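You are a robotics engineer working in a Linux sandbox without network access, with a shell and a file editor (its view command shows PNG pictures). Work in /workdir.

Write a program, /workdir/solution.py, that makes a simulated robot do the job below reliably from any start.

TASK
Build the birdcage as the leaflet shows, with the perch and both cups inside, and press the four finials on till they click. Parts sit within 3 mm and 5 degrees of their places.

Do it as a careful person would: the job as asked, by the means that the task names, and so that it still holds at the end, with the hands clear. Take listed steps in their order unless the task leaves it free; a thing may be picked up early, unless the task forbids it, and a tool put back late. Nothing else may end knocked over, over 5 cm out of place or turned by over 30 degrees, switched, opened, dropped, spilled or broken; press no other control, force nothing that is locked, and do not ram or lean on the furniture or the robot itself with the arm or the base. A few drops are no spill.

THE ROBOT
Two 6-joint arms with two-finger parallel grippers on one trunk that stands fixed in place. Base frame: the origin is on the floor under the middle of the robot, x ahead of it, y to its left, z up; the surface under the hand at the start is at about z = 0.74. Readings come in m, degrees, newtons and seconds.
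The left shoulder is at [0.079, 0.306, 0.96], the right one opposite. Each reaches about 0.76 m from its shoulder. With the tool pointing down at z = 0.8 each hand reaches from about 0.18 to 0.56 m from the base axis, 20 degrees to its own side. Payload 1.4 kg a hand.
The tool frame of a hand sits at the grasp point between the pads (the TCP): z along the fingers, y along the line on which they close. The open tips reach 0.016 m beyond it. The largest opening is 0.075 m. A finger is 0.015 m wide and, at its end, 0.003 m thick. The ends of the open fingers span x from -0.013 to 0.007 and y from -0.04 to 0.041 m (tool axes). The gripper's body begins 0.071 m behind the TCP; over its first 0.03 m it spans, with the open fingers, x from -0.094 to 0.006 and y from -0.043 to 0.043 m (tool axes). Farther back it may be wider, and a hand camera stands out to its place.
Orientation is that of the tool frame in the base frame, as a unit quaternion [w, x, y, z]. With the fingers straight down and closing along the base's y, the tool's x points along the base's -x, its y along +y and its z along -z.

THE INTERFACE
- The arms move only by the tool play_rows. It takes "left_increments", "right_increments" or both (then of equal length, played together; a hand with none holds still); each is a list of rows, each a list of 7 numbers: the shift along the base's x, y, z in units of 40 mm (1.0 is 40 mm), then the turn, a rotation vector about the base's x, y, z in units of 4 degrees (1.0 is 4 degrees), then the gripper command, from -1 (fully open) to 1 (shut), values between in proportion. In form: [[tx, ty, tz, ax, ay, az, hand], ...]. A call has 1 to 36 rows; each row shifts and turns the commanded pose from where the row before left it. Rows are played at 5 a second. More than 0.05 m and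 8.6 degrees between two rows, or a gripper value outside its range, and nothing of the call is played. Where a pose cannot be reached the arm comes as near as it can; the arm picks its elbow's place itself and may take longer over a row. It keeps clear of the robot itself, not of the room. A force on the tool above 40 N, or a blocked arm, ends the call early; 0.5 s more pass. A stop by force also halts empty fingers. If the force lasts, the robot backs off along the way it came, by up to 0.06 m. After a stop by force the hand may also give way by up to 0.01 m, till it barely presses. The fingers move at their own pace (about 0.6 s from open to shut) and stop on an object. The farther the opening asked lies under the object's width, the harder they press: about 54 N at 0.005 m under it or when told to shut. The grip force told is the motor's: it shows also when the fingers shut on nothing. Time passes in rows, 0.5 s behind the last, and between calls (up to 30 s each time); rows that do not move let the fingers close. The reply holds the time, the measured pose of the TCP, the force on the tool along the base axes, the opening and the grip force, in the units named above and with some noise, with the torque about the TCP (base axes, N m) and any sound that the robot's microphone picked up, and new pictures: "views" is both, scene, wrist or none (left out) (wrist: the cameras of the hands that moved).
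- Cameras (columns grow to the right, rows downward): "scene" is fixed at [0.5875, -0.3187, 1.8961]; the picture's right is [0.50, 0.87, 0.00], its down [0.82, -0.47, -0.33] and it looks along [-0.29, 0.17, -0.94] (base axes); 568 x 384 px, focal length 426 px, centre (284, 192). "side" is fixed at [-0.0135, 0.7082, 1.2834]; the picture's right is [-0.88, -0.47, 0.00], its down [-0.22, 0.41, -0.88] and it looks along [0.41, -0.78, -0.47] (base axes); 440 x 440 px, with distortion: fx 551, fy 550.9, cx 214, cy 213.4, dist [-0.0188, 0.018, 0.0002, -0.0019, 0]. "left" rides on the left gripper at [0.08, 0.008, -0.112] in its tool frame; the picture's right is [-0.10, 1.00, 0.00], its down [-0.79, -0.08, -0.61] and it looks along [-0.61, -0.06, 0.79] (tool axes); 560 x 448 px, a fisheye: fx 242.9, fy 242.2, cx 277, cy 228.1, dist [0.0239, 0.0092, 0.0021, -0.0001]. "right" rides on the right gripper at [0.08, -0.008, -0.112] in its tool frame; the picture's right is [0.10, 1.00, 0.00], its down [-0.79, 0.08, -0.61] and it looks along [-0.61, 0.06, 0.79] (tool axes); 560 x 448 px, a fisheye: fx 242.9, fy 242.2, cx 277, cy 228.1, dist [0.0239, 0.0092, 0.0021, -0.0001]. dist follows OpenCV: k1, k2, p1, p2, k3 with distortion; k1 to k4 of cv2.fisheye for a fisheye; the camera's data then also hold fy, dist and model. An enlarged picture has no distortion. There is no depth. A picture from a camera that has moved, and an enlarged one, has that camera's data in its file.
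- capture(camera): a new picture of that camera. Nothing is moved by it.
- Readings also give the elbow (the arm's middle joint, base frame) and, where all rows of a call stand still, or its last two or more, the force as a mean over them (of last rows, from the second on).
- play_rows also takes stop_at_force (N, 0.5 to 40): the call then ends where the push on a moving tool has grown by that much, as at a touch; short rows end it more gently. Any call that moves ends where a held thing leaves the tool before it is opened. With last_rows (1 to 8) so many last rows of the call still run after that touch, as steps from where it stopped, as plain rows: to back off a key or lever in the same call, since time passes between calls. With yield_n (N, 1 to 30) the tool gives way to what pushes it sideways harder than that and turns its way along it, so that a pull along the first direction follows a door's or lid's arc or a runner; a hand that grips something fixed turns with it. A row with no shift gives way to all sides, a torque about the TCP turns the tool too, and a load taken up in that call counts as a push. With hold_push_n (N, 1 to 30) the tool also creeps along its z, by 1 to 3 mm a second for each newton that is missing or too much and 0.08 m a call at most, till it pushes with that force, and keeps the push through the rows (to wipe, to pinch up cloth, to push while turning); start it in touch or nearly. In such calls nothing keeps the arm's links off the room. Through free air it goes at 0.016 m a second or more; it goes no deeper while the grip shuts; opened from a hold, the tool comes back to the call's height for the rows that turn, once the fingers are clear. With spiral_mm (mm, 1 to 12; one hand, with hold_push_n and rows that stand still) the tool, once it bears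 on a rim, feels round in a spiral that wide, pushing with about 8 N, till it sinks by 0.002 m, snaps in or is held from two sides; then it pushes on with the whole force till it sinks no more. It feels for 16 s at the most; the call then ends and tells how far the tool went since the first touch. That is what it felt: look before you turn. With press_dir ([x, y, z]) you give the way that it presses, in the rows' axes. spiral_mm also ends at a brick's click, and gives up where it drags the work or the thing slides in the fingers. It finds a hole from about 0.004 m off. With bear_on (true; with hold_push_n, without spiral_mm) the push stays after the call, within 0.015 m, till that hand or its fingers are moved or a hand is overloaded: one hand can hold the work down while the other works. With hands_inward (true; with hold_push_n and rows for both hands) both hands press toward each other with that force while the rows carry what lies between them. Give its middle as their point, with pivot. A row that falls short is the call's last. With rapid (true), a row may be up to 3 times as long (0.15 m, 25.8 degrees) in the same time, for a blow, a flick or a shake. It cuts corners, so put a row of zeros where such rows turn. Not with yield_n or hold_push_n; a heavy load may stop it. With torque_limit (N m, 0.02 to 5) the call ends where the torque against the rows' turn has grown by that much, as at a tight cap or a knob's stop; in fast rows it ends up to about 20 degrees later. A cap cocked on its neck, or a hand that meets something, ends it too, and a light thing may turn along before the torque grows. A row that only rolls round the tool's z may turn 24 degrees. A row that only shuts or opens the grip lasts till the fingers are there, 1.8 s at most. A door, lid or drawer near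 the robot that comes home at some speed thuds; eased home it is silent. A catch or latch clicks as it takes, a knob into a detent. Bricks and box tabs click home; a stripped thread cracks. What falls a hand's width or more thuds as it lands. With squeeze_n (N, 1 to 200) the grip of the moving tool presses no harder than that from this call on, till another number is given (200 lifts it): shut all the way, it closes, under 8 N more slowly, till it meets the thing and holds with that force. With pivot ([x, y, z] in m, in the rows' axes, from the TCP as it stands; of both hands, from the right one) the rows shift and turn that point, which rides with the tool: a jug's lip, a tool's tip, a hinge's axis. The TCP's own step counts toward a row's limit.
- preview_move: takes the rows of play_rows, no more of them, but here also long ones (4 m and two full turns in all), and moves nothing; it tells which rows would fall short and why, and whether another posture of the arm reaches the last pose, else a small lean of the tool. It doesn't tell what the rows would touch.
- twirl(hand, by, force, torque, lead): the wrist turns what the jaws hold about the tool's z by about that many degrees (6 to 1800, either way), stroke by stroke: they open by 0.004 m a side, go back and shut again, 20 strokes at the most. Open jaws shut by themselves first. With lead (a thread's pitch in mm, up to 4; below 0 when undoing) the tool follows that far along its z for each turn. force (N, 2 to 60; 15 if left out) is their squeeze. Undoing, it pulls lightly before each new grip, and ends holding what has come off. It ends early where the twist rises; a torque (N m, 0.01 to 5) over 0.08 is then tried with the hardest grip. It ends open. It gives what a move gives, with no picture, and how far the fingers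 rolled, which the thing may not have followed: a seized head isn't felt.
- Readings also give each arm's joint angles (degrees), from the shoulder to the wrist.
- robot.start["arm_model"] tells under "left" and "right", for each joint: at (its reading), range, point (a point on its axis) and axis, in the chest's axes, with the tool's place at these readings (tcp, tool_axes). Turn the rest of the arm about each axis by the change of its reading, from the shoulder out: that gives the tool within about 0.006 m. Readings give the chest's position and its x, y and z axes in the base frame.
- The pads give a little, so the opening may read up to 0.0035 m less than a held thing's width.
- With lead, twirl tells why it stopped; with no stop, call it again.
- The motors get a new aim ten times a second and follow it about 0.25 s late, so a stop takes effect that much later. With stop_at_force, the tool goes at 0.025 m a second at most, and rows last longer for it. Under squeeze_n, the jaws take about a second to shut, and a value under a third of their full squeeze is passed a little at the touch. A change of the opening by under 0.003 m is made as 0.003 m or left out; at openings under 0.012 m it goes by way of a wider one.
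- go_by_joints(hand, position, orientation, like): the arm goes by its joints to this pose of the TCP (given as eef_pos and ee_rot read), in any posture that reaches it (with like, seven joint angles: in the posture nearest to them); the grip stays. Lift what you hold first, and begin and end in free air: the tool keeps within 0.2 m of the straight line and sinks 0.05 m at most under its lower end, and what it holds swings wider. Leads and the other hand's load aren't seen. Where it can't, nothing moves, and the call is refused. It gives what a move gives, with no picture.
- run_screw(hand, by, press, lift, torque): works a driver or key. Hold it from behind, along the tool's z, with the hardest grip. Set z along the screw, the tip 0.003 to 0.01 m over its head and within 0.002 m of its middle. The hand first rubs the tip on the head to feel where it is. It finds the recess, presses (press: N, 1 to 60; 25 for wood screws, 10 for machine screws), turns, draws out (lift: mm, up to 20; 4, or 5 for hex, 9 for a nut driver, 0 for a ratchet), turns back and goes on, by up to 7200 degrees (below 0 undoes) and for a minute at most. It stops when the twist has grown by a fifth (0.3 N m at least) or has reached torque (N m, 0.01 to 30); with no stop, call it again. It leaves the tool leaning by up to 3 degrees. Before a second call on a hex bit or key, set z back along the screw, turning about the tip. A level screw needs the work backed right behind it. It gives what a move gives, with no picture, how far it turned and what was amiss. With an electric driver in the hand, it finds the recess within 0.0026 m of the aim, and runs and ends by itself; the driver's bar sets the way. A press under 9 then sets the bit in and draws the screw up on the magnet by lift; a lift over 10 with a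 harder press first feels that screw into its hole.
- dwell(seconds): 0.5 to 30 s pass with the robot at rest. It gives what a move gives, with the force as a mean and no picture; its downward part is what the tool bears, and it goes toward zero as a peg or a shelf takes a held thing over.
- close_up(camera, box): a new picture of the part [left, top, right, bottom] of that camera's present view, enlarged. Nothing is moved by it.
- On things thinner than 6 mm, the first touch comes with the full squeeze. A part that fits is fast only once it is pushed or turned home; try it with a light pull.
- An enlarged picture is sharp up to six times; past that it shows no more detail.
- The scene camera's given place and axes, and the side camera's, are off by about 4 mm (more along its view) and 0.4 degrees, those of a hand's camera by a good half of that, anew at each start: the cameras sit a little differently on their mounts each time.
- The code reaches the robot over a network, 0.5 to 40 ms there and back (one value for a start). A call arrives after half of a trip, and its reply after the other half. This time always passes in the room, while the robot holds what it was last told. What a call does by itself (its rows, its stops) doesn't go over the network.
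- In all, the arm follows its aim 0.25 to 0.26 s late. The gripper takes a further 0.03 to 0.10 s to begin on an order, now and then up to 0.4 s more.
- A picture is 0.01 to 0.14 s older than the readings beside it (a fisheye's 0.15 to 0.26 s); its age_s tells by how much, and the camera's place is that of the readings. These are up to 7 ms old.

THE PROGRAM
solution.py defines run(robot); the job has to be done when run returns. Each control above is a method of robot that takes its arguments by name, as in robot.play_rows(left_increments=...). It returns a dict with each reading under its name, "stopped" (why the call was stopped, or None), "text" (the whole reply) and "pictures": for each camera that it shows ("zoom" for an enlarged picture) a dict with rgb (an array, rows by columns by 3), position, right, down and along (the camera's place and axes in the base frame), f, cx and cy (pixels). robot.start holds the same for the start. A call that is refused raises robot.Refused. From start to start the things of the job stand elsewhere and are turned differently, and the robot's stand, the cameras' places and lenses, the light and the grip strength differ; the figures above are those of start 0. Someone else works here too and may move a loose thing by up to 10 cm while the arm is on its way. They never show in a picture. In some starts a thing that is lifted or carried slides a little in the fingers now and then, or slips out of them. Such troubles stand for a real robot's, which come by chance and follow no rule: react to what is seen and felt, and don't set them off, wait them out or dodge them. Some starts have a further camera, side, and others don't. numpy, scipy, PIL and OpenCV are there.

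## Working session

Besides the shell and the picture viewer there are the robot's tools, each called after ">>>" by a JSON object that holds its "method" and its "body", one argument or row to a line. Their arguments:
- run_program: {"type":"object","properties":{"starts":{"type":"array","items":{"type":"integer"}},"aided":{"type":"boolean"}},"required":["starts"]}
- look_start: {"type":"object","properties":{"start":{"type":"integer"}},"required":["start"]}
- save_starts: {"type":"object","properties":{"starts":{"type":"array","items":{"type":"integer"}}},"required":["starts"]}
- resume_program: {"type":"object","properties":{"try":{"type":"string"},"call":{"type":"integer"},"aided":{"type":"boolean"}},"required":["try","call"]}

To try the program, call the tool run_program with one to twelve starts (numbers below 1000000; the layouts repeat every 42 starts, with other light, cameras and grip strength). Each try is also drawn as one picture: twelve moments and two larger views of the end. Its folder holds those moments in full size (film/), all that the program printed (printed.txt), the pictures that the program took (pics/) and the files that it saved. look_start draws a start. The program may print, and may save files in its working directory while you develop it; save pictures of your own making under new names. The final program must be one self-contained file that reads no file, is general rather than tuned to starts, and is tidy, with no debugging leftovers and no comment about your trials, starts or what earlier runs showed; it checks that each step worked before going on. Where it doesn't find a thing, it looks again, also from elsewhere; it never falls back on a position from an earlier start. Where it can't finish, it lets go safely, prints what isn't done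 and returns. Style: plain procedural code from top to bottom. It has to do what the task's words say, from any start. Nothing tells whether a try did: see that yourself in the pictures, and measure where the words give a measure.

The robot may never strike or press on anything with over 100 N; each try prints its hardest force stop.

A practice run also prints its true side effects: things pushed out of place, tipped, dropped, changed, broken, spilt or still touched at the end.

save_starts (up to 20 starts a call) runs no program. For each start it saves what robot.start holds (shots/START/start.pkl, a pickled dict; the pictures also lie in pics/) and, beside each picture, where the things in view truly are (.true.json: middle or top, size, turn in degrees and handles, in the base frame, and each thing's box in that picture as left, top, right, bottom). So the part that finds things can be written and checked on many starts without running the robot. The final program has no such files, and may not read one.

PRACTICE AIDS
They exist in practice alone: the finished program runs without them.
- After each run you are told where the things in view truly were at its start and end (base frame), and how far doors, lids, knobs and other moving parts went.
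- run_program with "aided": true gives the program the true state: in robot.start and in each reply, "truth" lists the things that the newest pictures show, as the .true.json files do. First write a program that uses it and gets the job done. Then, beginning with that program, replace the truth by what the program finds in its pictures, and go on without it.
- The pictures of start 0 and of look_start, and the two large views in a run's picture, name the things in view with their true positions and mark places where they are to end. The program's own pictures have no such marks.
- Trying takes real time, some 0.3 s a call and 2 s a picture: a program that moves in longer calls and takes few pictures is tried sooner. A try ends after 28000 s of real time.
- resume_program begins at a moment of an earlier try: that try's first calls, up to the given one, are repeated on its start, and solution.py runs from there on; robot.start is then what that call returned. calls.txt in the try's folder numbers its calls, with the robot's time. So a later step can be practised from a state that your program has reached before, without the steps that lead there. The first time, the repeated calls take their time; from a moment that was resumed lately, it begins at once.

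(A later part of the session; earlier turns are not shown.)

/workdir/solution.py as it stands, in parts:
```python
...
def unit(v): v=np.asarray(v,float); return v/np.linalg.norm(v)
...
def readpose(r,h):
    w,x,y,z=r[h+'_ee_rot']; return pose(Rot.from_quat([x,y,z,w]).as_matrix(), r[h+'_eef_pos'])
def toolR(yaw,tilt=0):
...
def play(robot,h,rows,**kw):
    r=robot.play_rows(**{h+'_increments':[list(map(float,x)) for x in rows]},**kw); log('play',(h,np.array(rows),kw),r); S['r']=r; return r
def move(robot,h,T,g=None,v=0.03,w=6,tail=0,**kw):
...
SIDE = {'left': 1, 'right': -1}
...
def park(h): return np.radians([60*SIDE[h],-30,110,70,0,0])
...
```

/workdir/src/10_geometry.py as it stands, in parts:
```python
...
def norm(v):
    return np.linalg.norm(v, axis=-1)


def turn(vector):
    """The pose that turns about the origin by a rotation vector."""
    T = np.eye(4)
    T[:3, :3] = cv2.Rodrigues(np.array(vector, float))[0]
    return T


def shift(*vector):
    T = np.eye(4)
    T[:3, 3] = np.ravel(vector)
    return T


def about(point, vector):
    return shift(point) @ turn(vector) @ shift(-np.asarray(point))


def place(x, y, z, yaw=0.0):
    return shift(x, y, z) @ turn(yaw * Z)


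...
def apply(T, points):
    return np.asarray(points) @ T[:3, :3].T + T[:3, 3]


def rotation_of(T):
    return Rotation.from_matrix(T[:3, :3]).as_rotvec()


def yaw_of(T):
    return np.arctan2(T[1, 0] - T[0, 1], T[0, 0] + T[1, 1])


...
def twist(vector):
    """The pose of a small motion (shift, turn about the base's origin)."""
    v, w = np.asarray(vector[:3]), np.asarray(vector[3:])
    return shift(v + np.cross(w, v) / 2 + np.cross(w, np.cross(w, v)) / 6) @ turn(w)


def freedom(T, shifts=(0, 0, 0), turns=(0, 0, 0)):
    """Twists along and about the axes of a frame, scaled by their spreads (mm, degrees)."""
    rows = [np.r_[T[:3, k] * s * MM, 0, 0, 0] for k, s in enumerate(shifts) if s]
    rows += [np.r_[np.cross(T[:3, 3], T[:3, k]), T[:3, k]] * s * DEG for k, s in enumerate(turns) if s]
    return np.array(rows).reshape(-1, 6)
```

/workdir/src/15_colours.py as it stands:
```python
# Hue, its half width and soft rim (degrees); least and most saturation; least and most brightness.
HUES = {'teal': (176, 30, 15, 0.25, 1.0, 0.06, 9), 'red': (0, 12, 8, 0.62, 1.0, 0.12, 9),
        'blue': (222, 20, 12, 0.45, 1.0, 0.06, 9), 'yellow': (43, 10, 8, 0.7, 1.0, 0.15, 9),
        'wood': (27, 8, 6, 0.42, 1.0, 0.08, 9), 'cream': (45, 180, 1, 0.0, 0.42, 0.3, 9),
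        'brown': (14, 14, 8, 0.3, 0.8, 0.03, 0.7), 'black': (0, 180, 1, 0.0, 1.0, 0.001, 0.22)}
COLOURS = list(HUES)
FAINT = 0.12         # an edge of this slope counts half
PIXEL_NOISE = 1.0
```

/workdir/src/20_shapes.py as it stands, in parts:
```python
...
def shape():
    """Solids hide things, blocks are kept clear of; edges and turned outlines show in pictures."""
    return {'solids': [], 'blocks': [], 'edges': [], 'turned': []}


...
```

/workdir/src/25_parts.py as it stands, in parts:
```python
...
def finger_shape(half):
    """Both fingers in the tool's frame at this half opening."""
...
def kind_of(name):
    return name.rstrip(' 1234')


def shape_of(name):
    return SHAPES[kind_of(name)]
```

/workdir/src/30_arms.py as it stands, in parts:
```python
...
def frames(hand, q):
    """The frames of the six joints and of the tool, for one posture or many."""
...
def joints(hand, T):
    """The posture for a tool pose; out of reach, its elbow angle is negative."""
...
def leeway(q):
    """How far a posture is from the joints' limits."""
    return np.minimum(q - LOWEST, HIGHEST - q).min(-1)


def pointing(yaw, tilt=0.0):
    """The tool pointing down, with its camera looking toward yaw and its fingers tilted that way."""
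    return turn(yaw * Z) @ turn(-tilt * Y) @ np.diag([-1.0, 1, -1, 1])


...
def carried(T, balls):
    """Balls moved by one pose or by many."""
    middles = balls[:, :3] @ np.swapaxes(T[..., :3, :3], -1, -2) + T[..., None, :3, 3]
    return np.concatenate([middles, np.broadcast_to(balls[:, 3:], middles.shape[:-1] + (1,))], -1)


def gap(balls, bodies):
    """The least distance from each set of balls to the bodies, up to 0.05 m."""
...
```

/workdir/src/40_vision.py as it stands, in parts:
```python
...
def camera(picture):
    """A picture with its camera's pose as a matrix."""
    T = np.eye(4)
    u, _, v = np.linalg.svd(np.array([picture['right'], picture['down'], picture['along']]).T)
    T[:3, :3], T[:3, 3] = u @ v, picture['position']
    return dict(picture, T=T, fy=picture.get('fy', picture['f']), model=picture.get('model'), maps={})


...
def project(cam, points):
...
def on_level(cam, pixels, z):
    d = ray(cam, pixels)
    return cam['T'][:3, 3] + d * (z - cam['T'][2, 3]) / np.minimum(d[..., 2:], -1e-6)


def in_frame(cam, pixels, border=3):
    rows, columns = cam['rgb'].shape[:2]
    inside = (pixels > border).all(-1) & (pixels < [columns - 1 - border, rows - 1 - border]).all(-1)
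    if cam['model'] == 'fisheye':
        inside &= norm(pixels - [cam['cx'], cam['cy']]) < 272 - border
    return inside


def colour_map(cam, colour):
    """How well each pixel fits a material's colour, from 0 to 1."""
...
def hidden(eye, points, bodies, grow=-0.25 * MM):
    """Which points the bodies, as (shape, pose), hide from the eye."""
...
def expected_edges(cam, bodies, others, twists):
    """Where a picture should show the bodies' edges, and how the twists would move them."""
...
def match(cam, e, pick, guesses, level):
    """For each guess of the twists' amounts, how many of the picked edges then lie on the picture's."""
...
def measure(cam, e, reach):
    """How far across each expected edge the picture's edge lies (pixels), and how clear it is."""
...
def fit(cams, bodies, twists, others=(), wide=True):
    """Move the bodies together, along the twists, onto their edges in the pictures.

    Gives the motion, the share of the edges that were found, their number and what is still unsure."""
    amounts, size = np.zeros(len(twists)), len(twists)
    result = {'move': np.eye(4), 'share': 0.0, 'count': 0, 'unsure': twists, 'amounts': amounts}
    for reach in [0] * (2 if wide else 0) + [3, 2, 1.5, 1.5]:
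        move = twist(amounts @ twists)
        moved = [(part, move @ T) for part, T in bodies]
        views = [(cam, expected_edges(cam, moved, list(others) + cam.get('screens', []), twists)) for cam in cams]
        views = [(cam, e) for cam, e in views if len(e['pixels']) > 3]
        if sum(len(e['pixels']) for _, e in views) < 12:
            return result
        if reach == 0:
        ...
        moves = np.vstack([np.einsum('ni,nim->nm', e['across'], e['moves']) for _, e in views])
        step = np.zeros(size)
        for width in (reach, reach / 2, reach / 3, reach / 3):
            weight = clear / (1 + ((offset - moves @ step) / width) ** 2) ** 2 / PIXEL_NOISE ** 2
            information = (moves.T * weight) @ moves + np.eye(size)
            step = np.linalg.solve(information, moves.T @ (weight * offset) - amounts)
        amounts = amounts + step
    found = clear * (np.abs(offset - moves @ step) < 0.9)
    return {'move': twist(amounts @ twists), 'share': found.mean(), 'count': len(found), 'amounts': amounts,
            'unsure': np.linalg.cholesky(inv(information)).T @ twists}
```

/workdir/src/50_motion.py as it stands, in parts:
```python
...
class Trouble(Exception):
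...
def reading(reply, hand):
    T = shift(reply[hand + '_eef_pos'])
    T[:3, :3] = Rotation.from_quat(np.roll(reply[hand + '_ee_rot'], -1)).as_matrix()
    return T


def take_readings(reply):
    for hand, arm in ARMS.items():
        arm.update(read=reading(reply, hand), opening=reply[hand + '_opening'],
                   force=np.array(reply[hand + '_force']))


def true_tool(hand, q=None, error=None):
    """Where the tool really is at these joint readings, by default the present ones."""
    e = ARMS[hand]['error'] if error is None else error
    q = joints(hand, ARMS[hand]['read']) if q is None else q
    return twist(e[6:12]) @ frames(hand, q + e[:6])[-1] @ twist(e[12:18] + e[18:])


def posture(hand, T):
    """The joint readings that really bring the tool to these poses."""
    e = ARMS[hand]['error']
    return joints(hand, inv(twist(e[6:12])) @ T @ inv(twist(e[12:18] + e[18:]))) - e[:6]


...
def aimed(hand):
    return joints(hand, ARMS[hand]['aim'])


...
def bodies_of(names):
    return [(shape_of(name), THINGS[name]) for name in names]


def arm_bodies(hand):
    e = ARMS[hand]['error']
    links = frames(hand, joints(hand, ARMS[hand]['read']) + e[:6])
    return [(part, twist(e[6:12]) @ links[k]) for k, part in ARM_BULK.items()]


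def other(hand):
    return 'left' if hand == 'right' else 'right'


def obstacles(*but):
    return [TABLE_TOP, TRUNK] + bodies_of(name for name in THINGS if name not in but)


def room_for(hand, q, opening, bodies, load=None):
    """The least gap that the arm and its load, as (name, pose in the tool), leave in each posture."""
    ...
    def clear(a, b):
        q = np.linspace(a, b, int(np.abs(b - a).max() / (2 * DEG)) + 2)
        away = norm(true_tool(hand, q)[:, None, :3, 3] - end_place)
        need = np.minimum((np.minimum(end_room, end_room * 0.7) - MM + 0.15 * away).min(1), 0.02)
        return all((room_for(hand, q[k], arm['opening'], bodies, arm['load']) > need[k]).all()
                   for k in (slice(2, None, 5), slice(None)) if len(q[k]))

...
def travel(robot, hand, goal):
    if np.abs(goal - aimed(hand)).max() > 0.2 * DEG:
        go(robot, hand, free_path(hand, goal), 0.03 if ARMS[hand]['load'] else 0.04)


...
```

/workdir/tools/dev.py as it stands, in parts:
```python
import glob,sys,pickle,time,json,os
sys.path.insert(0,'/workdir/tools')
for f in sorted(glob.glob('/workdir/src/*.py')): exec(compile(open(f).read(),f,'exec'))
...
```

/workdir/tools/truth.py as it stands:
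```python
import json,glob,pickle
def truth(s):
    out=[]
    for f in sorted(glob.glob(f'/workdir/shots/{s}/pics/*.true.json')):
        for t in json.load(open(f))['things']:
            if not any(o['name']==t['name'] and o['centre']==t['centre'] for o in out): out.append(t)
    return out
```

View /workdir/my/m.png

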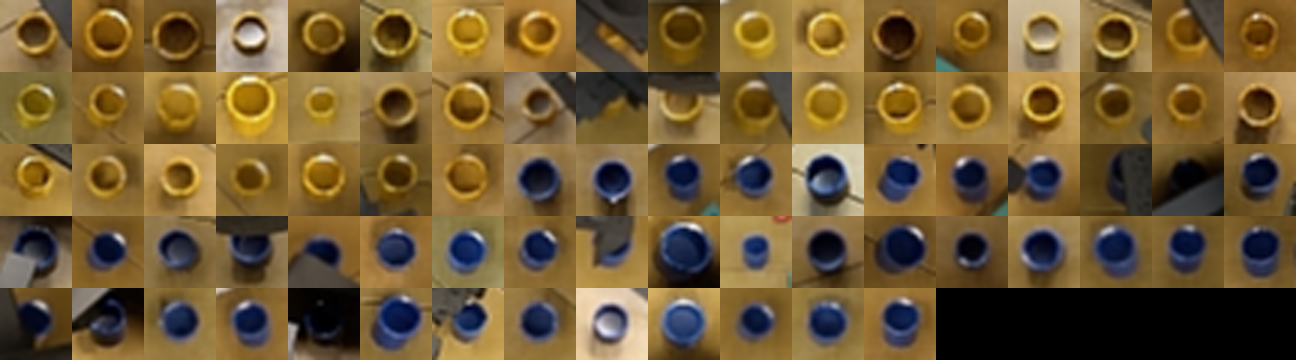

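```bash
cd /workdir; python3 - <<'E'
s=open('src/15_colours.py').read()
s=s.replace("'teal': (176, 30, 15, 0.25,","'teal': (176, 28, 14, 0.2,").replace("'red': (0, 12, 8, 0.62, 1.0, 0.12, 9)","'red': (0, 12, 8, 0.5, 1.0, 0.06, 9)").replace("'blue': (222, 20, 12, 0.45, 1.0, 0.06, 9)","'blue': (228, 20, 12, 0.25, 1.0, 0.02, 9)").replace("'yellow': (43, 10, 8, 0.7, 1.0, 0.15, 9)","'yellow': (39, 11, 8, 0.62, 1.0, 0.1, 9)")
open('src/15_colours.py','w').write(s)
E
cat > src/55_looking.py <<'E'
# ---------------------------------------------------------------- looking with a hand's camera

def enlarged(robot, name, cam, points, least=40):
    """A close-up of a camera's view that holds these points."""
    pixels = project(cam, points)
    rows, columns = cam['rgb'].shape[:2]
    aspect = np.array([columns / rows if name == 'scene' else 1, 1])
    half = min(max((np.ptp(pixels, axis=0) / aspect).max() / 2 + 6, least), rows / 2.7) * aspect
    middle = np.clip((pixels.min(0) + pixels.max(0)) / 2, half, [columns, rows] - half)
    reply = robot.close_up(camera=name, box=[int(v) for v in (*(middle - half), *(middle + half))])
    return dict(camera(reply['pictures']['zoom']), T=cam['T'], screens=cam['screens'])


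def corners_of(bodies):
    return np.vstack([apply(T, s['corners']) for part, T in bodies for s in part['solids']])


def load_bodies(hand):
    load = ARMS[hand]['load']
    return [(shape_of(load[0]), true_tool(hand) @ load[1])] if load else []


def mount(hand, cams):
    """Give pictures of a hand the camera's true place, and the fingers and other arm as screens."""
    arm, tool = ARMS[hand], true_tool(hand)
    fingers = dict(finger_shape(arm['opening'] / MM / 2), blur=1.5 * MM)
    for cam in cams:
        cam.update(T=tool @ arm['mount'], screens=[(fingers, tool)] + arm_bodies(other(hand)))
    return cams


def snapshot(robot, hand):
    cam = camera(robot.capture(camera=hand)['pictures'][hand])
    ARMS[hand]['read'] = cam['T'] @ inv(ARMS[hand]['told mount'])
    return mount(hand, [cam])[0]


def find_mount(hand, picture):
    """Where a hand's camera really sits, from the open fingers in its picture."""
    arm, cam = ARMS[hand], camera(picture)
    arm['told mount'] = cam['T'] = inv(arm['read']) @ cam['T']
    fits = [fit([cam], [(finger_shape(37.45), np.eye(4))], freedom(cam['T'], [2.5] * 3, [0.25] * 3)) for _ in range(3)]
    arm['mount'] = inv(max(fits, key=lambda f: f['share'])['move']) @ cam['T']


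def error_slopes(hand):
    """The twist of the true tool for a unit of each error."""
    e, back = ARMS[hand]['error'], inv(true_tool(hand))
    moves = [true_tool(hand, error=e + 1e-6 * step) @ back for step in np.eye(len(e))]
    return np.array([np.r_[T[:3, 3], T[2, 1], T[0, 2], T[1, 0]] for T in moves]).T / 1e-6


def forget_nearby(hand):
    """What was learnt about the error nearby fades as the arm moves on."""
    arm, q = ARMS[hand], joints(hand, ARMS[hand]['read'])
    keep = np.r_[np.ones(18), [np.exp(-norm(q - arm['looked from']) - 0.01)] * 6]
    arm['error'] = arm['error'] * keep
    arm['doubt'] = arm['doubt'] * np.outer(keep, keep) + np.diag((1 - keep ** 2) * ERROR_SPREAD ** 2)
    arm['looked from'] = q


def locate(hand, cams, names, slack, wide=True, least=0.4):
    """Fit things to a hand's pictures, and share the correction between the arm's errors and their place.

    Slack is how far (mm) the things may have slid on the table, all together."""
    arm = ARMS[hand]
    forget_nearby(hand)
    mount(hand, cams)
    bodies, slopes = bodies_of(names), error_slopes(hand)
    middle = corners_of(bodies).mean(0)
    size = norm((corners_of(bodies) - middle)[:, :2]).max()
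    own = freedom(shift(middle), (slack, slack, 0), (0, 0, min(slack * MM / size / DEG, 15)))
    spread = slopes @ arm['doubt'] @ slopes.T + own.T @ own
    twists = np.linalg.cholesky(spread).T
    screens = [TRUNK] + bodies_of(name for name in THINGS if name not in names) + load_bodies(hand)
    found = fit(cams, bodies, twists, screens, wide)
    for _ in range(2):
        if found['share'] < least + 0.15:
            found = max(found, fit(cams, bodies, twists * 1.5, screens), key=lambda f: f['share'])
    if found['share'] < least:
        return False
    seen = np.linalg.solve(spread, found['twist'])
    slid = twist(own.T @ own @ seen)
    tool = slid @ inv(found['move']) @ true_tool(hand)
    gain = arm['doubt'] @ slopes.T @ inv(spread)
    arm['error'] = arm['error'] - arm['doubt'] @ slopes.T @ seen
    arm['doubt'] = arm['doubt'] - gain @ (spread - found['unsure'].T @ found['unsure']) @ gain.T
    for _ in range(2):
        rest = inv(true_tool(hand)) @ tool
        arm['error'][18:] += np.r_[rest[:3, 3], rotation_of(rest)]
    for name in names:
        THINGS[name] = slid @ THINGS[name]
    mount(hand, cams)
    return True


def viewpoints(hand, point, distances, room):
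    """Clear postures from which the hand looks at a point."""
    poses = [shift(point) @ pointing(yaw, tilt) @ shift(0, 0, -d) for yaw in np.arange(24) * 15 * DEG
             for tilt in np.arange(-15, 50, 15) * DEG for d in distances]
    q = posture(hand, np.array(poses))
    q = q[leeway(q) > 10 * DEG]
    return q[room_for(hand, q, WIDEST, obstacles() + arm_bodies(other(hand))) > room] if len(q) else q


def calibrate(robot, hand, sights):
    """Learn an arm's errors by looking at things whose places are known, from postures far apart."""
    used = []
    for names, slack in sights:
        options = viewpoints(hand, corners_of(bodies_of(names)).mean(0), (0.15, 0.2, 0.25), 0.045)
        options = options[np.abs(options[:, 5]) < 75 * DEG]
        if len(options):
            apart = np.min([norm((options - q) * [1, 1, 1, 1, 1, 0.5]) for q in used], 0) if used else leeway(options)
            travel(robot, hand, options[apart.argmax()])
            if locate(hand, [snapshot(robot, hand)], names, slack):
                used.append(aimed(hand))
    return len(used)


E
python3 - <<'E'
s=open('/workdir/src/40_vision.py').read()
s=s.replace("'unsure': twists, 'amounts': amounts}","'unsure': twists, 'twist': np.zeros(6)}").replace("'count': len(found), 'amounts': amounts,","'count': len(found), 'twist': amounts @ twists,")
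open('/workdir/src/40_vision.py','w').write(s)
E
cat > src/60_survey.py <<'E'
# ---------------------------------------------------------------- finding things from above

WORK_AREA = ((0.16, 0.76), (-0.8, 0.62))      # in x and in y


def covered(cam, points):
    """Which points are out of the picture, or show behind or in front of a known thing."""
    eye = cam['T'][:3, 3]
    beyond = on_level(cam, project(cam, points), TABLE - MM)
    return ~in_frame(cam, project(cam, points)) | hidden(eye, beyond, [TRUNK] + bodies_of(THINGS) + cam['screens'])


def scan(cam, bodies, yaws, count):
    """The likeliest few places for bodies that are given in a frame standing on the table."""
    size = norm(corners_of(bodies)[:, :2]).max()
    cell, grain = (0.11, 0.005) if size > 0.05 else (0.05, 0.002)
    colours = np.unique(np.hstack([part['edges'][:, 12] for part, _ in bodies])).astype(int)
    fits = np.max([colour_map(cam, COLOURS[c]) for c in colours], 0)
    coloured = on_level(cam, np.argwhere(fits > 0.3)[:, ::-1], TABLE + 0.01)[:, :2]
    shifts = np.array(list(itertools.product(np.arange(-0.55 * cell, 0.55 * cell, grain), repeat=2)))
    found = []
    for middle in itertools.product(*(np.arange(low, high, cell) + cell / 2 for low, high in WORK_AREA)):
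        if (np.abs(coloured - middle).max(1) < cell / 2 + size / 4).sum() < (100 if size > 0.05 else 2):
            continue
        spots = np.c_[shifts + middle, np.full(len(shifts), TABLE + 0.008)]
        free = shifts[~covered(cam, spots)]
        level = int(np.clip(np.log2(grain * cam['f'] / norm(spots[0] - cam['T'][:3, 3])) + 0.6, 0, 3))
        for yaw in yaws if len(free) else []:
            moved = [(part, place(*middle, TABLE, yaw) @ T) for part, T in bodies]
            e = expected_edges(cam, moved, [], np.eye(6)[:2])
            pick = RNG.permutation(len(e['pixels']))[:200]
            if len(pick) > 20:
                score = match(cam, e, pick, free, level) / (len(pick) + 10)
                found.append((score.max(), *(free[score.argmax()] + middle), yaw))
    best = []
    for _, x, y, yaw in sorted(found, reverse=True):
        if len(best) < count and all(np.hypot(x - T[0, 3], y - T[1, 3]) > min(size, 0.04) for T in best):
            best.append(place(x, y, TABLE, yaw))
    return best


def examine(robot, source, cam, guess, variants):
    """Fit each variant of a thing to a close-up round a guess: the best one's share, index and place."""
    bodies = [[(part, guess @ T) for part, T in variant] for variant in variants]
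    zoom = enlarged(robot, source, cam, corners_of(sum(bodies, [])), 26)
    size = norm(corners_of(variants[0])[:, :2]).max()
    ahead = unit(guess[:3, 3] - cam['T'][:3, 3])
    twists = np.vstack([freedom(guess, (4, 4, 0), (0, 0, min(0.3 / size, 20))), np.r_[ahead * 6 * MM, 0, 0, 0]])
    fits = [fit([zoom], variant, twists, [TRUNK] + bodies_of(THINGS)) for variant in bodies]
    k = int(np.argmax([f['share'] for f in fits]))
    T = fits[k]['move'] @ guess
    return fits[k]['share'], k, place(*on_level(cam, project(cam, T[:3, 3]), TABLE)[:2], TABLE, yaw_of(T))


def rests_of(name):
    """The ways a loose thing may lie on the table: the yaws to scan, and the poses to tell apart up close."""
    half = turn(np.pi * Z)
    return {'floor': (np.arange(0, 180, 8), [np.eye(4), half]), 'roof': (np.arange(0, 180, 8), [np.eye(4)]),
            'rack': ([0], [np.eye(4)]), 'leaflet': (np.arange(-15, 16, 5), [np.eye(4)]),
            'finial': (np.arange(0, 360, 45), [turn(a * DEG * Z) @ LYING for a in range(0, 360, 60)] + [np.eye(4)])
            }.get(kind_of(name), ([0], [np.eye(4)]))


def spot(robot, source, cam, names):
    """Look for things of one kind in a picture, and enter those that are found."""
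    names = [name for name in names if name not in THINGS]
    if not names:
        return
    yaws, rests = rests_of(names[0])
    inner = [(shape_of(name), T) for name, T in IN_RACK.items()] if names == ['rack'] else []
    variants = [[(shape_of(names[0]), T)] + inner for T in rests]
    doubtful = []
    for guess in scan(cam, variants[0], np.array(yaws) * DEG, len(names) + 3):
        if names and not covered(cam, guess[None, :3, 3] + 0.008 * Z)[0]:
            share, k, T = examine(robot, source, cam, guess, variants)
            if share > 0.55:
                THINGS[names.pop(0)] = T @ rests[k]
            elif share > 0.35:
                doubtful.append((share, T @ rests[k]))
    for name, (_, T) in zip(names, sorted(doubtful, key=lambda d: -d[0])):
        THINGS[name] = T


def from_above(robot):
    cam = camera(robot.capture(camera='scene')['pictures']['scene'])
    return dict(cam, screens=arm_bodies('left') + arm_bodies('right'))


FINIALS = [f'finial {k}' for k in (1, 2, 3, 4)]


def survey(robot):
    for hand in ARMS:
        park(robot, hand)
    cam = from_above(robot)
    for names in (['floor'], ['roof'], ['leaflet'], ['rack']):
        spot(robot, 'scene', cam, names)
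    THINGS.update({name: THINGS['rack'] @ T for name, T in IN_RACK.items()})
    for names in (['water cup'], FINIALS, ['seed cup']):
        spot(robot, 'scene', cam, names)


def wake(robot):
    THINGS.clear()
    for hand in SIDE:
        T = reading(robot.start, hand)
        ARMS[hand] = {'aim': T, 'grip': -1.0, 'load': None, 'heard': '', 'error': np.zeros(len(ERROR_SPREAD)),
                      'doubt': np.diag(ERROR_SPREAD ** 2), 'looked from': joints(hand, T)}
    take_readings(robot.start)
    for hand in SIDE:
        find_mount(hand, robot.start['pictures'][hand])


E
cat > tools/devtail.py <<'E'
# ---- development recorder (never part of the final program)
import pickle, time, traceback, sys as _sys, os as _os
np.set_printoptions(precision=4, suppress=True, linewidth=220)
DEV = {'log': open('dev.txt', 'w'), 'n': 0, 'clock': 0, 'calls': 0, 'reply': None}
def say(*a):
    print('%6.1f #%d' % (DEV['clock'], DEV['calls']), *a, file=DEV['log'], flush=True)
def off(A, B):
    return '%s %s' % (((A[:3, 3] - B[:3, 3]) / MM).round(1), (rotation_of(A @ inv(B)) / DEG).round(1))
class Rec:
    def __init__(s, r): s.r = r; s.start = r.start; s.Refused = r.Refused
    def __getattr__(s, k):
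        def f(**kw):
            r = getattr(s.r, k)(**kw); DEV['calls'] += 1
            if 'clock' in r: DEV['clock'] = r['clock']; DEV['reply'] = r
            if r.get('truth'): DEV['truth'] = r['truth']
            t = r.get('text', '')
            extra = [l for l in t.split('\n') if any(w in l.lower() for w in ('sound', 'hear', 'click', 'thud', 'short', 'stop', 'slip', 'spiral', 'touch'))]
            if r.get('stopped') or extra: say('!!', k, r.get('stopped'), extra)
            return r
        return f
_fit = fit
def fit(cams, bodies, twists, others=(), wide=True):
    f = _fit(cams, bodies, twists, others, wide)
    DEV['n'] += 1
    moved = [(p, f['move'] @ T) for p, T in bodies]
    ims = []
    for cam in cams:
        im = cam['rgb'][..., ::-1].copy()
        e = expected_edges(cam, moved, list(others) + cam.get('screens', []), np.eye(6))
        if len(e['pixels']):
            o, c = measure(cam, e, 1.5)
            for p, oo, cc in zip(e['pixels'].round().astype(int), o, c):
                im[p[1], p[0]] = (0, 255, 0) if abs(oo) < .9 and cc > .4 else (255, 0, 255)
        ims.append(cv2.copyMakeBorder(im, 0, 560 - im.shape[0], 0, 0, 0) if len(cams) > 1 else im)
    cv2.imwrite('f%04d.jpg' % DEV['n'], np.hstack(ims), [1, 93, cv2.IMWRITE_JPEG_SAMPLING_FACTOR, cv2.IMWRITE_JPEG_SAMPLING_FACTOR_444])
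    kind = [k for k, v in SHAPES.items() if v is bodies[0][0]]
    say('  fit %d %s<%s %s x%d share %.2f n %d' % (DEV['n'], _sys._getframe(1).f_code.co_name, _sys._getframe(2).f_code.co_name, kind, len(cams), f['share'], f['count']), off(moved[0][1], bodies[0][1]))
    return f
def dump(name='state.pkl'):
    pickle.dump({'ARMS': ARMS, 'THINGS': THINGS}, open(name, 'wb'))
def show_things():
    for n, T in THINGS.items():
        if n not in IN_RACK: say(n, T[:3, 3].round(4), round(yaw_of(T) / DEG, 1))
_run = run
def run(robot):
    t = time.process_time()
    try: _run(Rec(robot))
    except Exception:
        say(traceback.format_exc()); print(traceback.format_exc()[-600:])
    dump(); say('cpu', time.process_time() - t); print('clock', DEV['clock'], 'calls', DEV['calls'], 'cpu %.0f' % (time.process_time() - t))
E
cat > tools/build.sh <<'E'
#!/bin/bash
# build.sh            -> final solution.py ; build.sh dev [exp.py] -> with recorder (and experiment's run)
cd /workdir
if [ "$1" = dev ]; then cat src/*.py $2 tools/devtail.py > solution.py; else cat src/*.py > solution.py; fi
python3 -m pyflakes solution.py 2>/dev/null | head; python3 -c "import ast;ast.parse(open('/workdir/solution.py').read())"; wc -l solution.py
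E
chmod +x tools/build.sh
cat > exp/e1.py <<'E'
def run(robot):
    wake(robot); survey(robot); show_things()
    cam = from_above(robot)
    L = THINGS['leaflet']; z = enlarged(robot, 'scene', cam, corners_of(bodies_of(['leaflet']))); cv2.imwrite('leaflet.jpg', z['rgb'][..., ::-1])
    R = ['rack'] + list(IN_RACK)
    for hand, sights in (('left', [(['floor'], 2), (R, 2), (R, 2), (['floor'], 2), (R, 2)]), ('right', [(['floor'], 2), (['roof'], 2), (['floor'], 2), (['roof'], 2), (['floor'], 2)])):
        say(hand, calibrate(robot, hand, sights), (ARMS[hand]['error'][:6] / DEG).round(1), (ARMS[hand]['error'][6:] * 1000).round(0))
        if hand == 'left':
            q0 = posture(hand, shift(.3, -.05, .95) @ pointing(-50 * DEG, 25 * DEG)); travel(robot, hand, q0)
            D = np.array([.5, .5, .5, .7, .7, .7]) * DEG
            for name, amp, n, rep in (('plain', 0, 1, 1), ('d6', 1, 6, 1), ('d12', 1, 12, 1), ('d6x2', 1, 6, 2), ('D12', 2, 12, 1), ('D8x2', 2, 8, 2)):
                E = []
                for k in range(6):
                    q = joints(hand, shift(RNG.normal(size=3) * 1.5 * MM) @ frames(hand, q0)[-1])
                    play(robot, hand, [q + D * amp * (1 - i / n) * (-1) ** i for i in range(n) for _ in range(rep)] + [q])
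                    E.append(np.r_[(ARMS[hand]['read'] - frames(hand, q)[-1])[:3, 3] / MM, (joints(hand, ARMS[hand]['read']) - q) / DEG])
                say(name, np.mean(E, 0).round(2), np.std(E, 0).round(2))
            for s in (1, -1, 1, -1):
                play(robot, hand, [q0 - s * 2 * DEG * np.ones(6)] * 2); play(robot, hand, np.linspace(q0 - s * 2 * DEG, q0, 8))
                say('from', -s, ((joints(hand, ARMS[hand]['read']) - q0) / DEG).round(2), ARMS[hand]['force'])
            say(DEV['reply']['text'])
        park(robot, hand)
    show_things()
E
tools/build.sh dev exp/e1.py
```

```text
1160 solution.py
```

>>> {"method": "run_program", "body": {
  "starts": [7,1,24,20]
}}

```text
start 7: the program ran to its end; ended at 0 s after 0 calls; force stops 0; side effects: none; picture: runs/009_start7/film.png
truly, at the start (base frame, m): cage floor middle [0.396, -0.065, 0.752], turned -94.0 degrees; grooved post middle [0.387, 0.371, 0.829], turned -90.0 degrees; grooved post middle [0.443, 0.371, 0.829], turned -90.0 degrees; grooved post middle [0.387, 0.319, 0.829], turned -90.0 degrees; grooved post middle [0.443, 0.319, 0.829], turned -90.0 degrees; perch middle [0.3, 0.335, 0.787], turned -90.0 degrees; seed cup middle [0.258, 0.037, 0.756], turned 40.0 degrees; water cup middle [0.421, -0.288, 0.756], turned -167.0 degrees; short panel middle [0.405, 0.259, 0.81], turned 0.0 degrees; short panel middle [0.405, 0.213, 0.81], turned 0.0 degrees; long plain panel middle [0.405, 0.167, 0.81], turned 0.0 degrees; door panel middle [0.405, 0.121, 0.81], turned 0.0 degrees; cage roof middle [0.54, -0.484, 0.78], turned -66.0 degrees; finial middle [0.225, -0.289, 0.749], turned -140.0 degrees; finial middle [0.434, -0.223, 0.749], turned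 -85.0 degrees; finial middle [0.536, -0.055, 0.749], turned -148.0 degrees
truly, at the end (base frame, m): cage floor middle [0.396, -0.065, 0.752], turned -94.0 degrees; grooved post middle [0.387, 0.371, 0.829], turned -90.0 degrees; grooved post middle [0.443, 0.371, 0.829], turned -90.0 degrees; grooved post middle [0.387, 0.319, 0.829], turned -90.0 degrees; grooved post middle [0.443, 0.319, 0.829], turned -90.0 degrees; perch middle [0.3, 0.335, 0.787], turned -90.0 degrees; seed cup middle [0.258, 0.037, 0.756], turned 40.0 degrees; water cup middle [0.421, -0.288, 0.756], turned -167.0 degrees; short panel middle [0.405, 0.259, 0.81], turned 0.0 degrees; short panel middle [0.405, 0.213, 0.81], turned 0.0 degrees; long plain panel middle [0.405, 0.167, 0.81], turned 0.0 degrees; door panel middle [0.405, 0.121, 0.81], turned 0.0 degrees; cage roof middle [0.54, -0.484, 0.78], turned -66.0 degrees; finial middle [0.225, -0.289, 0.749], turned -140.0 degrees; finial middle [0.434, -0.223, 0.749], turned -85.0 degrees; finial middle [0.536, -0.055, 0.749], turned -148.0 degrees
                          ~~~~~~~~^^^^^^^^^^^^^^^^^^^^^^^^^^^^^^^^^^^^^^^^^^^^^^^^^
  File "solution.py", line 812, in room_for
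    carried(twist(e[6:12]), arm_balls(hand, q + e[:6]))], -2), bodies)
    ~~~~~~~^^^^^^^^^^^^^^^^^^^^^^^^^^^^^^^^^^^^^^^^^^^^
  File "solution.py", line 407, in carried
    middles = balls[:, :3] @ np.swapaxes(T[..., :3, :3], -1, -2) + T[..., None, :3, 3]
              ~~~~~~~~~~~~~^~~~~~~~~~~~~~~~~~~~~~~~~~~~~~~~~~~~~
ValueError: matmul: Input operand 1 has a mismatch in its core dimension 0, with gufunc signature (n?,k),(k,m?)->(n?,m?) (size 3 is different from 4)

clock 0 calls 0 cpu 1

start 1: the program ran to its end; ended at 0 s after 0 calls; force stops 0; side effects: none; picture: runs/009_start1/film.png
truly, at the start (base frame, m): cage floor middle [0.443, -0.057, 0.752], turned 53.0 degrees; grooved post middle [0.387, 0.371, 0.829], turned -90.0 degrees; grooved post middle [0.443, 0.371, 0.829], turned -90.0 degrees; grooved post middle [0.387, 0.319, 0.829], turned -90.0 degrees; grooved post middle [0.443, 0.319, 0.829], turned -90.0 degrees; perch middle [0.3, 0.335, 0.787], turned -90.0 degrees; seed cup middle [0.246, -0.209, 0.756], turned 92.0 degrees; water cup middle [0.458, -0.286, 0.756], turned -42.0 degrees; short panel middle [0.405, 0.259, 0.81], turned 0.0 degrees; short panel middle [0.405, 0.213, 0.81], turned 0.0 degrees; long plain panel middle [0.405, 0.167, 0.81], turned 0.0 degrees; door panel middle [0.405, 0.121, 0.81], turned 0.0 degrees; cage roof middle [0.478, -0.464, 0.78], turned -160.0 degrees; finial middle [0.37, -0.304, 0.749], turned 87.0 degrees; finial middle [0.367, -0.222, 0.749], turned 95.0 degrees; finial middle [0.228, -0.04, 0.749], turned 15.0 degrees
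truly, at the end (base frame, m): cage floor middle [0.443, -0.057, 0.752], turned 53.0 degrees; grooved post middle [0.387, 0.371, 0.829], turned -90.0 degrees; grooved post middle [0.443, 0.371, 0.829], turned -90.0 degrees; grooved post middle [0.387, 0.319, 0.829], turned -90.0 degrees; grooved post middle [0.443, 0.319, 0.829], turned -90.0 degrees; perch middle [0.3, 0.335, 0.787], turned -90.0 degrees; seed cup middle [0.246, -0.209, 0.756], turned 92.0 degrees; water cup middle [0.458, -0.286, 0.756], turned -42.0 degrees; short panel middle [0.405, 0.259, 0.81], turned 0.0 degrees; short panel middle [0.405, 0.213, 0.81], turned 0.0 degrees; long plain panel middle [0.405, 0.167, 0.81], turned 0.0 degrees; door panel middle [0.405, 0.121, 0.81], turned 0.0 degrees; cage roof middle [0.478, -0.464, 0.78], turned -160.0 degrees; finial middle [0.37, -0.304, 0.749], turned 87.0 degrees; finial middle [0.367, -0.222, 0.749], turned 95.0 degrees; finial middle [0.228, -0.04, 0.749], turned 15.0 degrees
                          ~~~~~~~~^^^^^^^^^^^^^^^^^^^^^^^^^^^^^^^^^^^^^^^^^^^^^^^^^
  File "solution.py", line 812, in room_for
    carried(twist(e[6:12]), arm_balls(hand, q + e[:6]))], -2), bodies)
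    ~~~~~~~^^^^^^^^^^^^^^^^^^^^^^^^^^^^^^^^^^^^^^^^^^^^
  File "solution.py", line 407, in carried
    middles = balls[:, :3] @ np.swapaxes(T[..., :3, :3], -1, -2) + T[..., None, :3, 3]
              ~~~~~~~~~~~~~^~~~~~~~~~~~~~~~~~~~~~~~~~~~~~~~~~~~~
ValueError: matmul: Input operand 1 has a mismatch in its core dimension 0, with gufunc signature (n?,k),(k,m?)->(n?,m?) (size 3 is different from 4)

clock 0 calls 0 cpu 1

start 24: the program ran to its end; ended at 0 s after 0 calls; force stops 0; side effects: none; picture: runs/009_start24/film.png
truly, at the start (base frame, m): cage floor middle [0.256, -0.079, 0.752], turned -90.0 degrees; grooved post middle [0.387, 0.321, 0.829], turned -90.0 degrees; grooved post middle [0.443, 0.321, 0.829], turned -90.0 degrees; grooved post middle [0.387, 0.269, 0.829], turned -90.0 degrees; grooved post middle [0.443, 0.269, 0.829], turned -90.0 degrees; perch middle [0.3, 0.285, 0.787], turned -90.0 degrees; seed cup middle [0.479, -0.026, 0.756], turned -164.0 degrees; water cup middle [0.455, -0.194, 0.756], turned -96.0 degrees; short panel middle [0.405, 0.209, 0.81], turned 0.0 degrees; short panel middle [0.405, 0.163, 0.81], turned 0.0 degrees; long plain panel middle [0.405, 0.117, 0.81], turned 0.0 degrees; door panel middle [0.405, 0.071, 0.81], turned 0.0 degrees; cage roof middle [0.339, -0.502, 0.78], turned -159.0 degrees; finial middle [0.502, -0.339, 0.749], turned 75.0 degrees; finial middle [0.474, -0.105, 0.749], turned -138.0 degrees; finial middle [0.428, -0.085, 0.749], turned -136.0 degrees
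truly, at the end (base frame, m): cage floor middle [0.256, -0.079, 0.752], turned -90.0 degrees; grooved post middle [0.387, 0.321, 0.829], turned -90.0 degrees; grooved post middle [0.443, 0.321, 0.829], turned -90.0 degrees; grooved post middle [0.387, 0.269, 0.829], turned -90.0 degrees; grooved post middle [0.443, 0.269, 0.829], turned -90.0 degrees; perch middle [0.3, 0.285, 0.787], turned -90.0 degrees; seed cup middle [0.479, -0.026, 0.756], turned -164.0 degrees; water cup middle [0.455, -0.194, 0.756], turned -96.0 degrees; short panel middle [0.405, 0.209, 0.81], turned 0.0 degrees; short panel middle [0.405, 0.163, 0.81], turned 0.0 degrees; long plain panel middle [0.405, 0.117, 0.81], turned 0.0 degrees; door panel middle [0.405, 0.071, 0.81], turned 0.0 degrees; cage roof middle [0.339, -0.502, 0.78], turned -159.0 degrees; finial middle [0.502, -0.339, 0.749], turned 75.0 degrees; finial middle [0.474, -0.105, 0.749], turned -138.0 degrees; finial middle [0.428, -0.085, 0.749], turned -136.0 degrees
                          ~~~~~~~~^^^^^^^^^^^^^^^^^^^^^^^^^^^^^^^^^^^^^^^^^^^^^^^^^
  File "solution.py", line 812, in room_for
    carried(twist(e[6:12]), arm_balls(hand, q + e[:6]))], -2), bodies)
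    ~~~~~~~^^^^^^^^^^^^^^^^^^^^^^^^^^^^^^^^^^^^^^^^^^^^
  File "solution.py", line 407, in carried
    middles = balls[:, :3] @ np.swapaxes(T[..., :3, :3], -1, -2) + T[..., None, :3, 3]
              ~~~~~~~~~~~~~^~~~~~~~~~~~~~~~~~~~~~~~~~~~~~~~~~~~~
ValueError: matmul: Input operand 1 has a mismatch in its core dimension 0, with gufunc signature (n?,k),(k,m?)->(n?,m?) (size 3 is different from 4)

clock 0 calls 0 cpu 1

start 20: the program ran to its end; ended at 0 s after 0 calls; force stops 0; side effects: none; picture: runs/009_start20/film.png
truly, at the start (base frame, m): cage floor middle [0.528, 0.013, 0.752], turned -177.0 degrees; grooved post middle [0.487, 0.421, 0.829], turned -90.0 degrees; grooved post middle [0.543, 0.421, 0.829], turned -90.0 degrees; grooved post middle [0.487, 0.369, 0.829], turned -90.0 degrees; grooved post middle [0.543, 0.369, 0.829], turned -90.0 degrees; perch middle [0.4, 0.385, 0.787], turned -90.0 degrees; seed cup middle [0.588, -0.133, 0.756], turned -20.0 degrees; water cup middle [0.513, -0.145, 0.756], turned -31.0 degrees; short panel middle [0.505, 0.309, 0.81], turned 0.0 degrees; short panel middle [0.505, 0.263, 0.81], turned 0.0 degrees; long plain panel middle [0.505, 0.217, 0.81], turned 0.0 degrees; door panel middle [0.505, 0.171, 0.81], turned 0.0 degrees; cage roof middle [0.432, -0.372, 0.78], turned 148.0 degrees; finial middle [0.294, 0.022, 0.749], turned 48.0 degrees; finial middle [0.388, -0.161, 0.749], turned 125.0 degrees; finial middle [0.262, -0.087, 0.749], turned 140.0 degrees
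truly, at the end (base frame, m): cage floor middle [0.528, 0.013, 0.752], turned -177.0 degrees; grooved post middle [0.487, 0.421, 0.829], turned -90.0 degrees; grooved post middle [0.543, 0.421, 0.829], turned -90.0 degrees; grooved post middle [0.487, 0.369, 0.829], turned -90.0 degrees; grooved post middle [0.543, 0.369, 0.829], turned -90.0 degrees; perch middle [0.4, 0.385, 0.787], turned -90.0 degrees; seed cup middle [0.588, -0.133, 0.756], turned -20.0 degrees; water cup middle [0.513, -0.145, 0.756], turned -31.0 degrees; short panel middle [0.505, 0.309, 0.81], turned 0.0 degrees; short panel middle [0.505, 0.263, 0.81], turned 0.0 degrees; long plain panel middle [0.505, 0.217, 0.81], turned 0.0 degrees; door panel middle [0.505, 0.171, 0.81], turned 0.0 degrees; cage roof middle [0.432, -0.372, 0.78], turned 148.0 degrees; finial middle [0.294, 0.022, 0.749], turned 48.0 degrees; finial middle [0.388, -0.161, 0.749], turned 125.0 degrees; finial middle [0.262, -0.087, 0.749], turned 140.0 degrees
                          ~~~~~~~~^^^^^^^^^^^^^^^^^^^^^^^^^^^^^^^^^^^^^^^^^^^^^^^^^
  File "solution.py", line 812, in room_for
    carried(twist(e[6:12]), arm_balls(hand, q + e[:6]))], -2), bodies)
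    ~~~~~~~^^^^^^^^^^^^^^^^^^^^^^^^^^^^^^^^^^^^^^^^^^^^
  File "solution.py", line 407, in carried
    middles = balls[:, :3] @ np.swapaxes(T[..., :3, :3], -1, -2) + T[..., None, :3, 3]
              ~~~~~~~~~~~~~^~~~~~~~~~~~~~~~~~~~~~~~~~~~~~~~~~~~~
ValueError: matmul: Input operand 1 has a mismatch in its core dimension 0, with gufunc signature (n?,k),(k,m?)->(n?,m?) (size 3 is different from 4)

clock 0 calls 0 cpu 1
```

```bash
cd /workdir; python3 - <<'E'
s=open('src/30_arms.py').read()
s=s.replace("balls[:, :3] @ np.swapaxes","balls[..., :3] @ np.swapaxes").replace("np.broadcast_to(balls[:, 3:]","np.broadcast_to(balls[..., 3:]")
open('src/30_arms.py','w').write(s)
E
cat > tools/mock.py <<'E'
"""Kinematic stand-in for the robot: runs solution.py's logic with perfect vision. usage: mock.py [-v] starts..."""
import sys,os,pickle,time,json
sys.path.insert(0,'/workdir/tools')
from truth import truth
verbose='-v' in sys.argv
os.makedirs('/tmp/mock%d'%os.getpid(),exist_ok=True); os.chdir('/tmp/mock%d'%os.getpid())
exec(compile(open('/workdir/solution.py').read(),'solution.py','exec'))
WID={'floor':.063,'roof':.026,'perch':.013,'post':.02,'finial':.018,'seed cup':.036,'water cup':.036}
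class Mock:
    class Refused(Exception): pass
    def __init__(s,n):
        s.start=pickle.load(open(f'/workdir/shots/{n}/start.pkl','rb')); s.T={h:reading(s.start,h) for h in SIDE}; s.o={h:.075 for h in SIDE}; s.clock=0; s.pics=0; s.held={h:None for h in SIDE}
        s.m={h:inv(s.T[h])@camera(s.start['pictures'][h])['T'] for h in SIDE}
    def rep(s):
        r={'stopped':None,'text':'','clock':s.clock,'pictures':{}}
        for h,T in s.T.items(): r.update({h+'_eef_pos':T[:3,3],h+'_ee_rot':np.roll(Rotation.from_matrix(T[:3,:3]).as_quat(),1),h+'_opening':s.o[h],h+'_force':[0,0,0],h+'_gripper_force':0})
        return r
    def play_rows(s,**k):
        for h in SIDE:
            R=k.get(h+'_increments')
            if R is None: continue
            assert 0<len(R)<=36; s.clock+=.2*len(R)+.5
            for r in np.array(R):
                assert norm(r[:3])*.04<=.05 and norm(r[3:6])*4<=8.6 and abs(r[6])<=1,r
                s.T[h]=shift(r[:3]*.04)@about(s.T[h][:3,3],r[3:6]*4*DEG)@s.T[h]
                assert leeway(joints(h,s.T[h]))>-1e-3,('limit',h,joints(h,s.T[h])/DEG)
                o=(1-r[6])/2*.075
                if s.held[h] and o>s.held[h]: s.held[h]=None
                if o<.001 and not s.held[h]:
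                    c=[(gap(np.r_[apply(s.T[h],[0,0,.006]),0][None,None],bodies_of([n]))[0],n) for n in THINGS if n not in('rack','leaflet')]
                    d,n=min(c)
                    if d<.004: s.held[h]=WID.get(kind_of(n),.008)
                s.o[h]=s.held[h] or o
        r=s.rep()
        if any(ARMS[h]['load'] and 'finial' in ARMS[h]['load'][0] for h in SIDE) and s.T[h][2,3]>.89: r['text']='click'
        return r
    def pic(s,c):
        s.pics+=1; p=dict(s.start['pictures'][c])
        if c in SIDE: T=s.T[c]@s.m[c]; p.update(position=T[:3,3],right=T[:3,0],down=T[:3,1],along=T[:3,2])
        return p
    def capture(s,camera): return {'pictures':{camera:s.pic(camera)}}
    def close_up(s,camera,box): return {'pictures':{'zoom':s.pic(camera)}}
    def dwell(s,seconds): s.clock+=seconds; return s.rep()
def fit(cams,bodies,twists,others=(),wide=True):
    return {'move':np.eye(4),'share':.9,'count':100,'twist':np.zeros(6),'unsure':twists*.2}
def lay(n):
    t=truth(n); W={}; g=lambda nm:[place(*x['centre'][:2],TABLE,x['yaw']*DEG) for x in t if x['name']==nm]
    W['floor']=g('cage floor')[0]; W['roof']=g('cage roof')[0]; W['rack']=g('door panel')[0]; W['leaflet']=W['rack']@place(.19,-.14,0)
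    for c in('seed cup','water cup'):
        if g(c): W[c]=g(c)[0]
    F=[T@turn(90*DEG*Z)@LYING for T in g('finial')]
    for nm,T in zip(FINIALS,F): W[nm]=T
    r=np.random.default_rng(n)
    for nm in FINIALS+['seed cup','water cup']:
        while nm not in W:
            T=place(r.uniform(.22,.6),r.uniform(-.4,.1),TABLE,r.uniform(0,7))
            if gap(np.r_[T[:3,3]+.01*Z,0][None,None],[(shape_of(k),v) for k,v in W.items()])[0]>.04: W[nm]=T@LYING if 'fin' in nm else T
    return W
def spot(robot,source,cam,names):
    for nm in names:
        if nm not in THINGS and nm in WORLD: THINGS[nm]=WORLD[nm]
_say=say
def say(*a):
    if verbose: print(*a)
for n in [int(a) for a in sys.argv[1:] if a[0]!='-']:
    WORLD=lay(n); m=Mock(n); print('start',n,end=': '); run(m); sys.stdout.flush()
E
tools/build.sh dev exp/e1.py; python3 tools/mock.py 7 1 24 20 2>&1 | tail -30
```

```text
1160 solution.py
start 7: clock 170.69999999999993 calls 72 cpu 1
start 1: clock 169.69999999999996 calls 144 cpu 1
start 24: clock 171.49999999999997 calls 216 cpu 1
start 20: clock 168.89999999999998 calls 288 cpu 1
```

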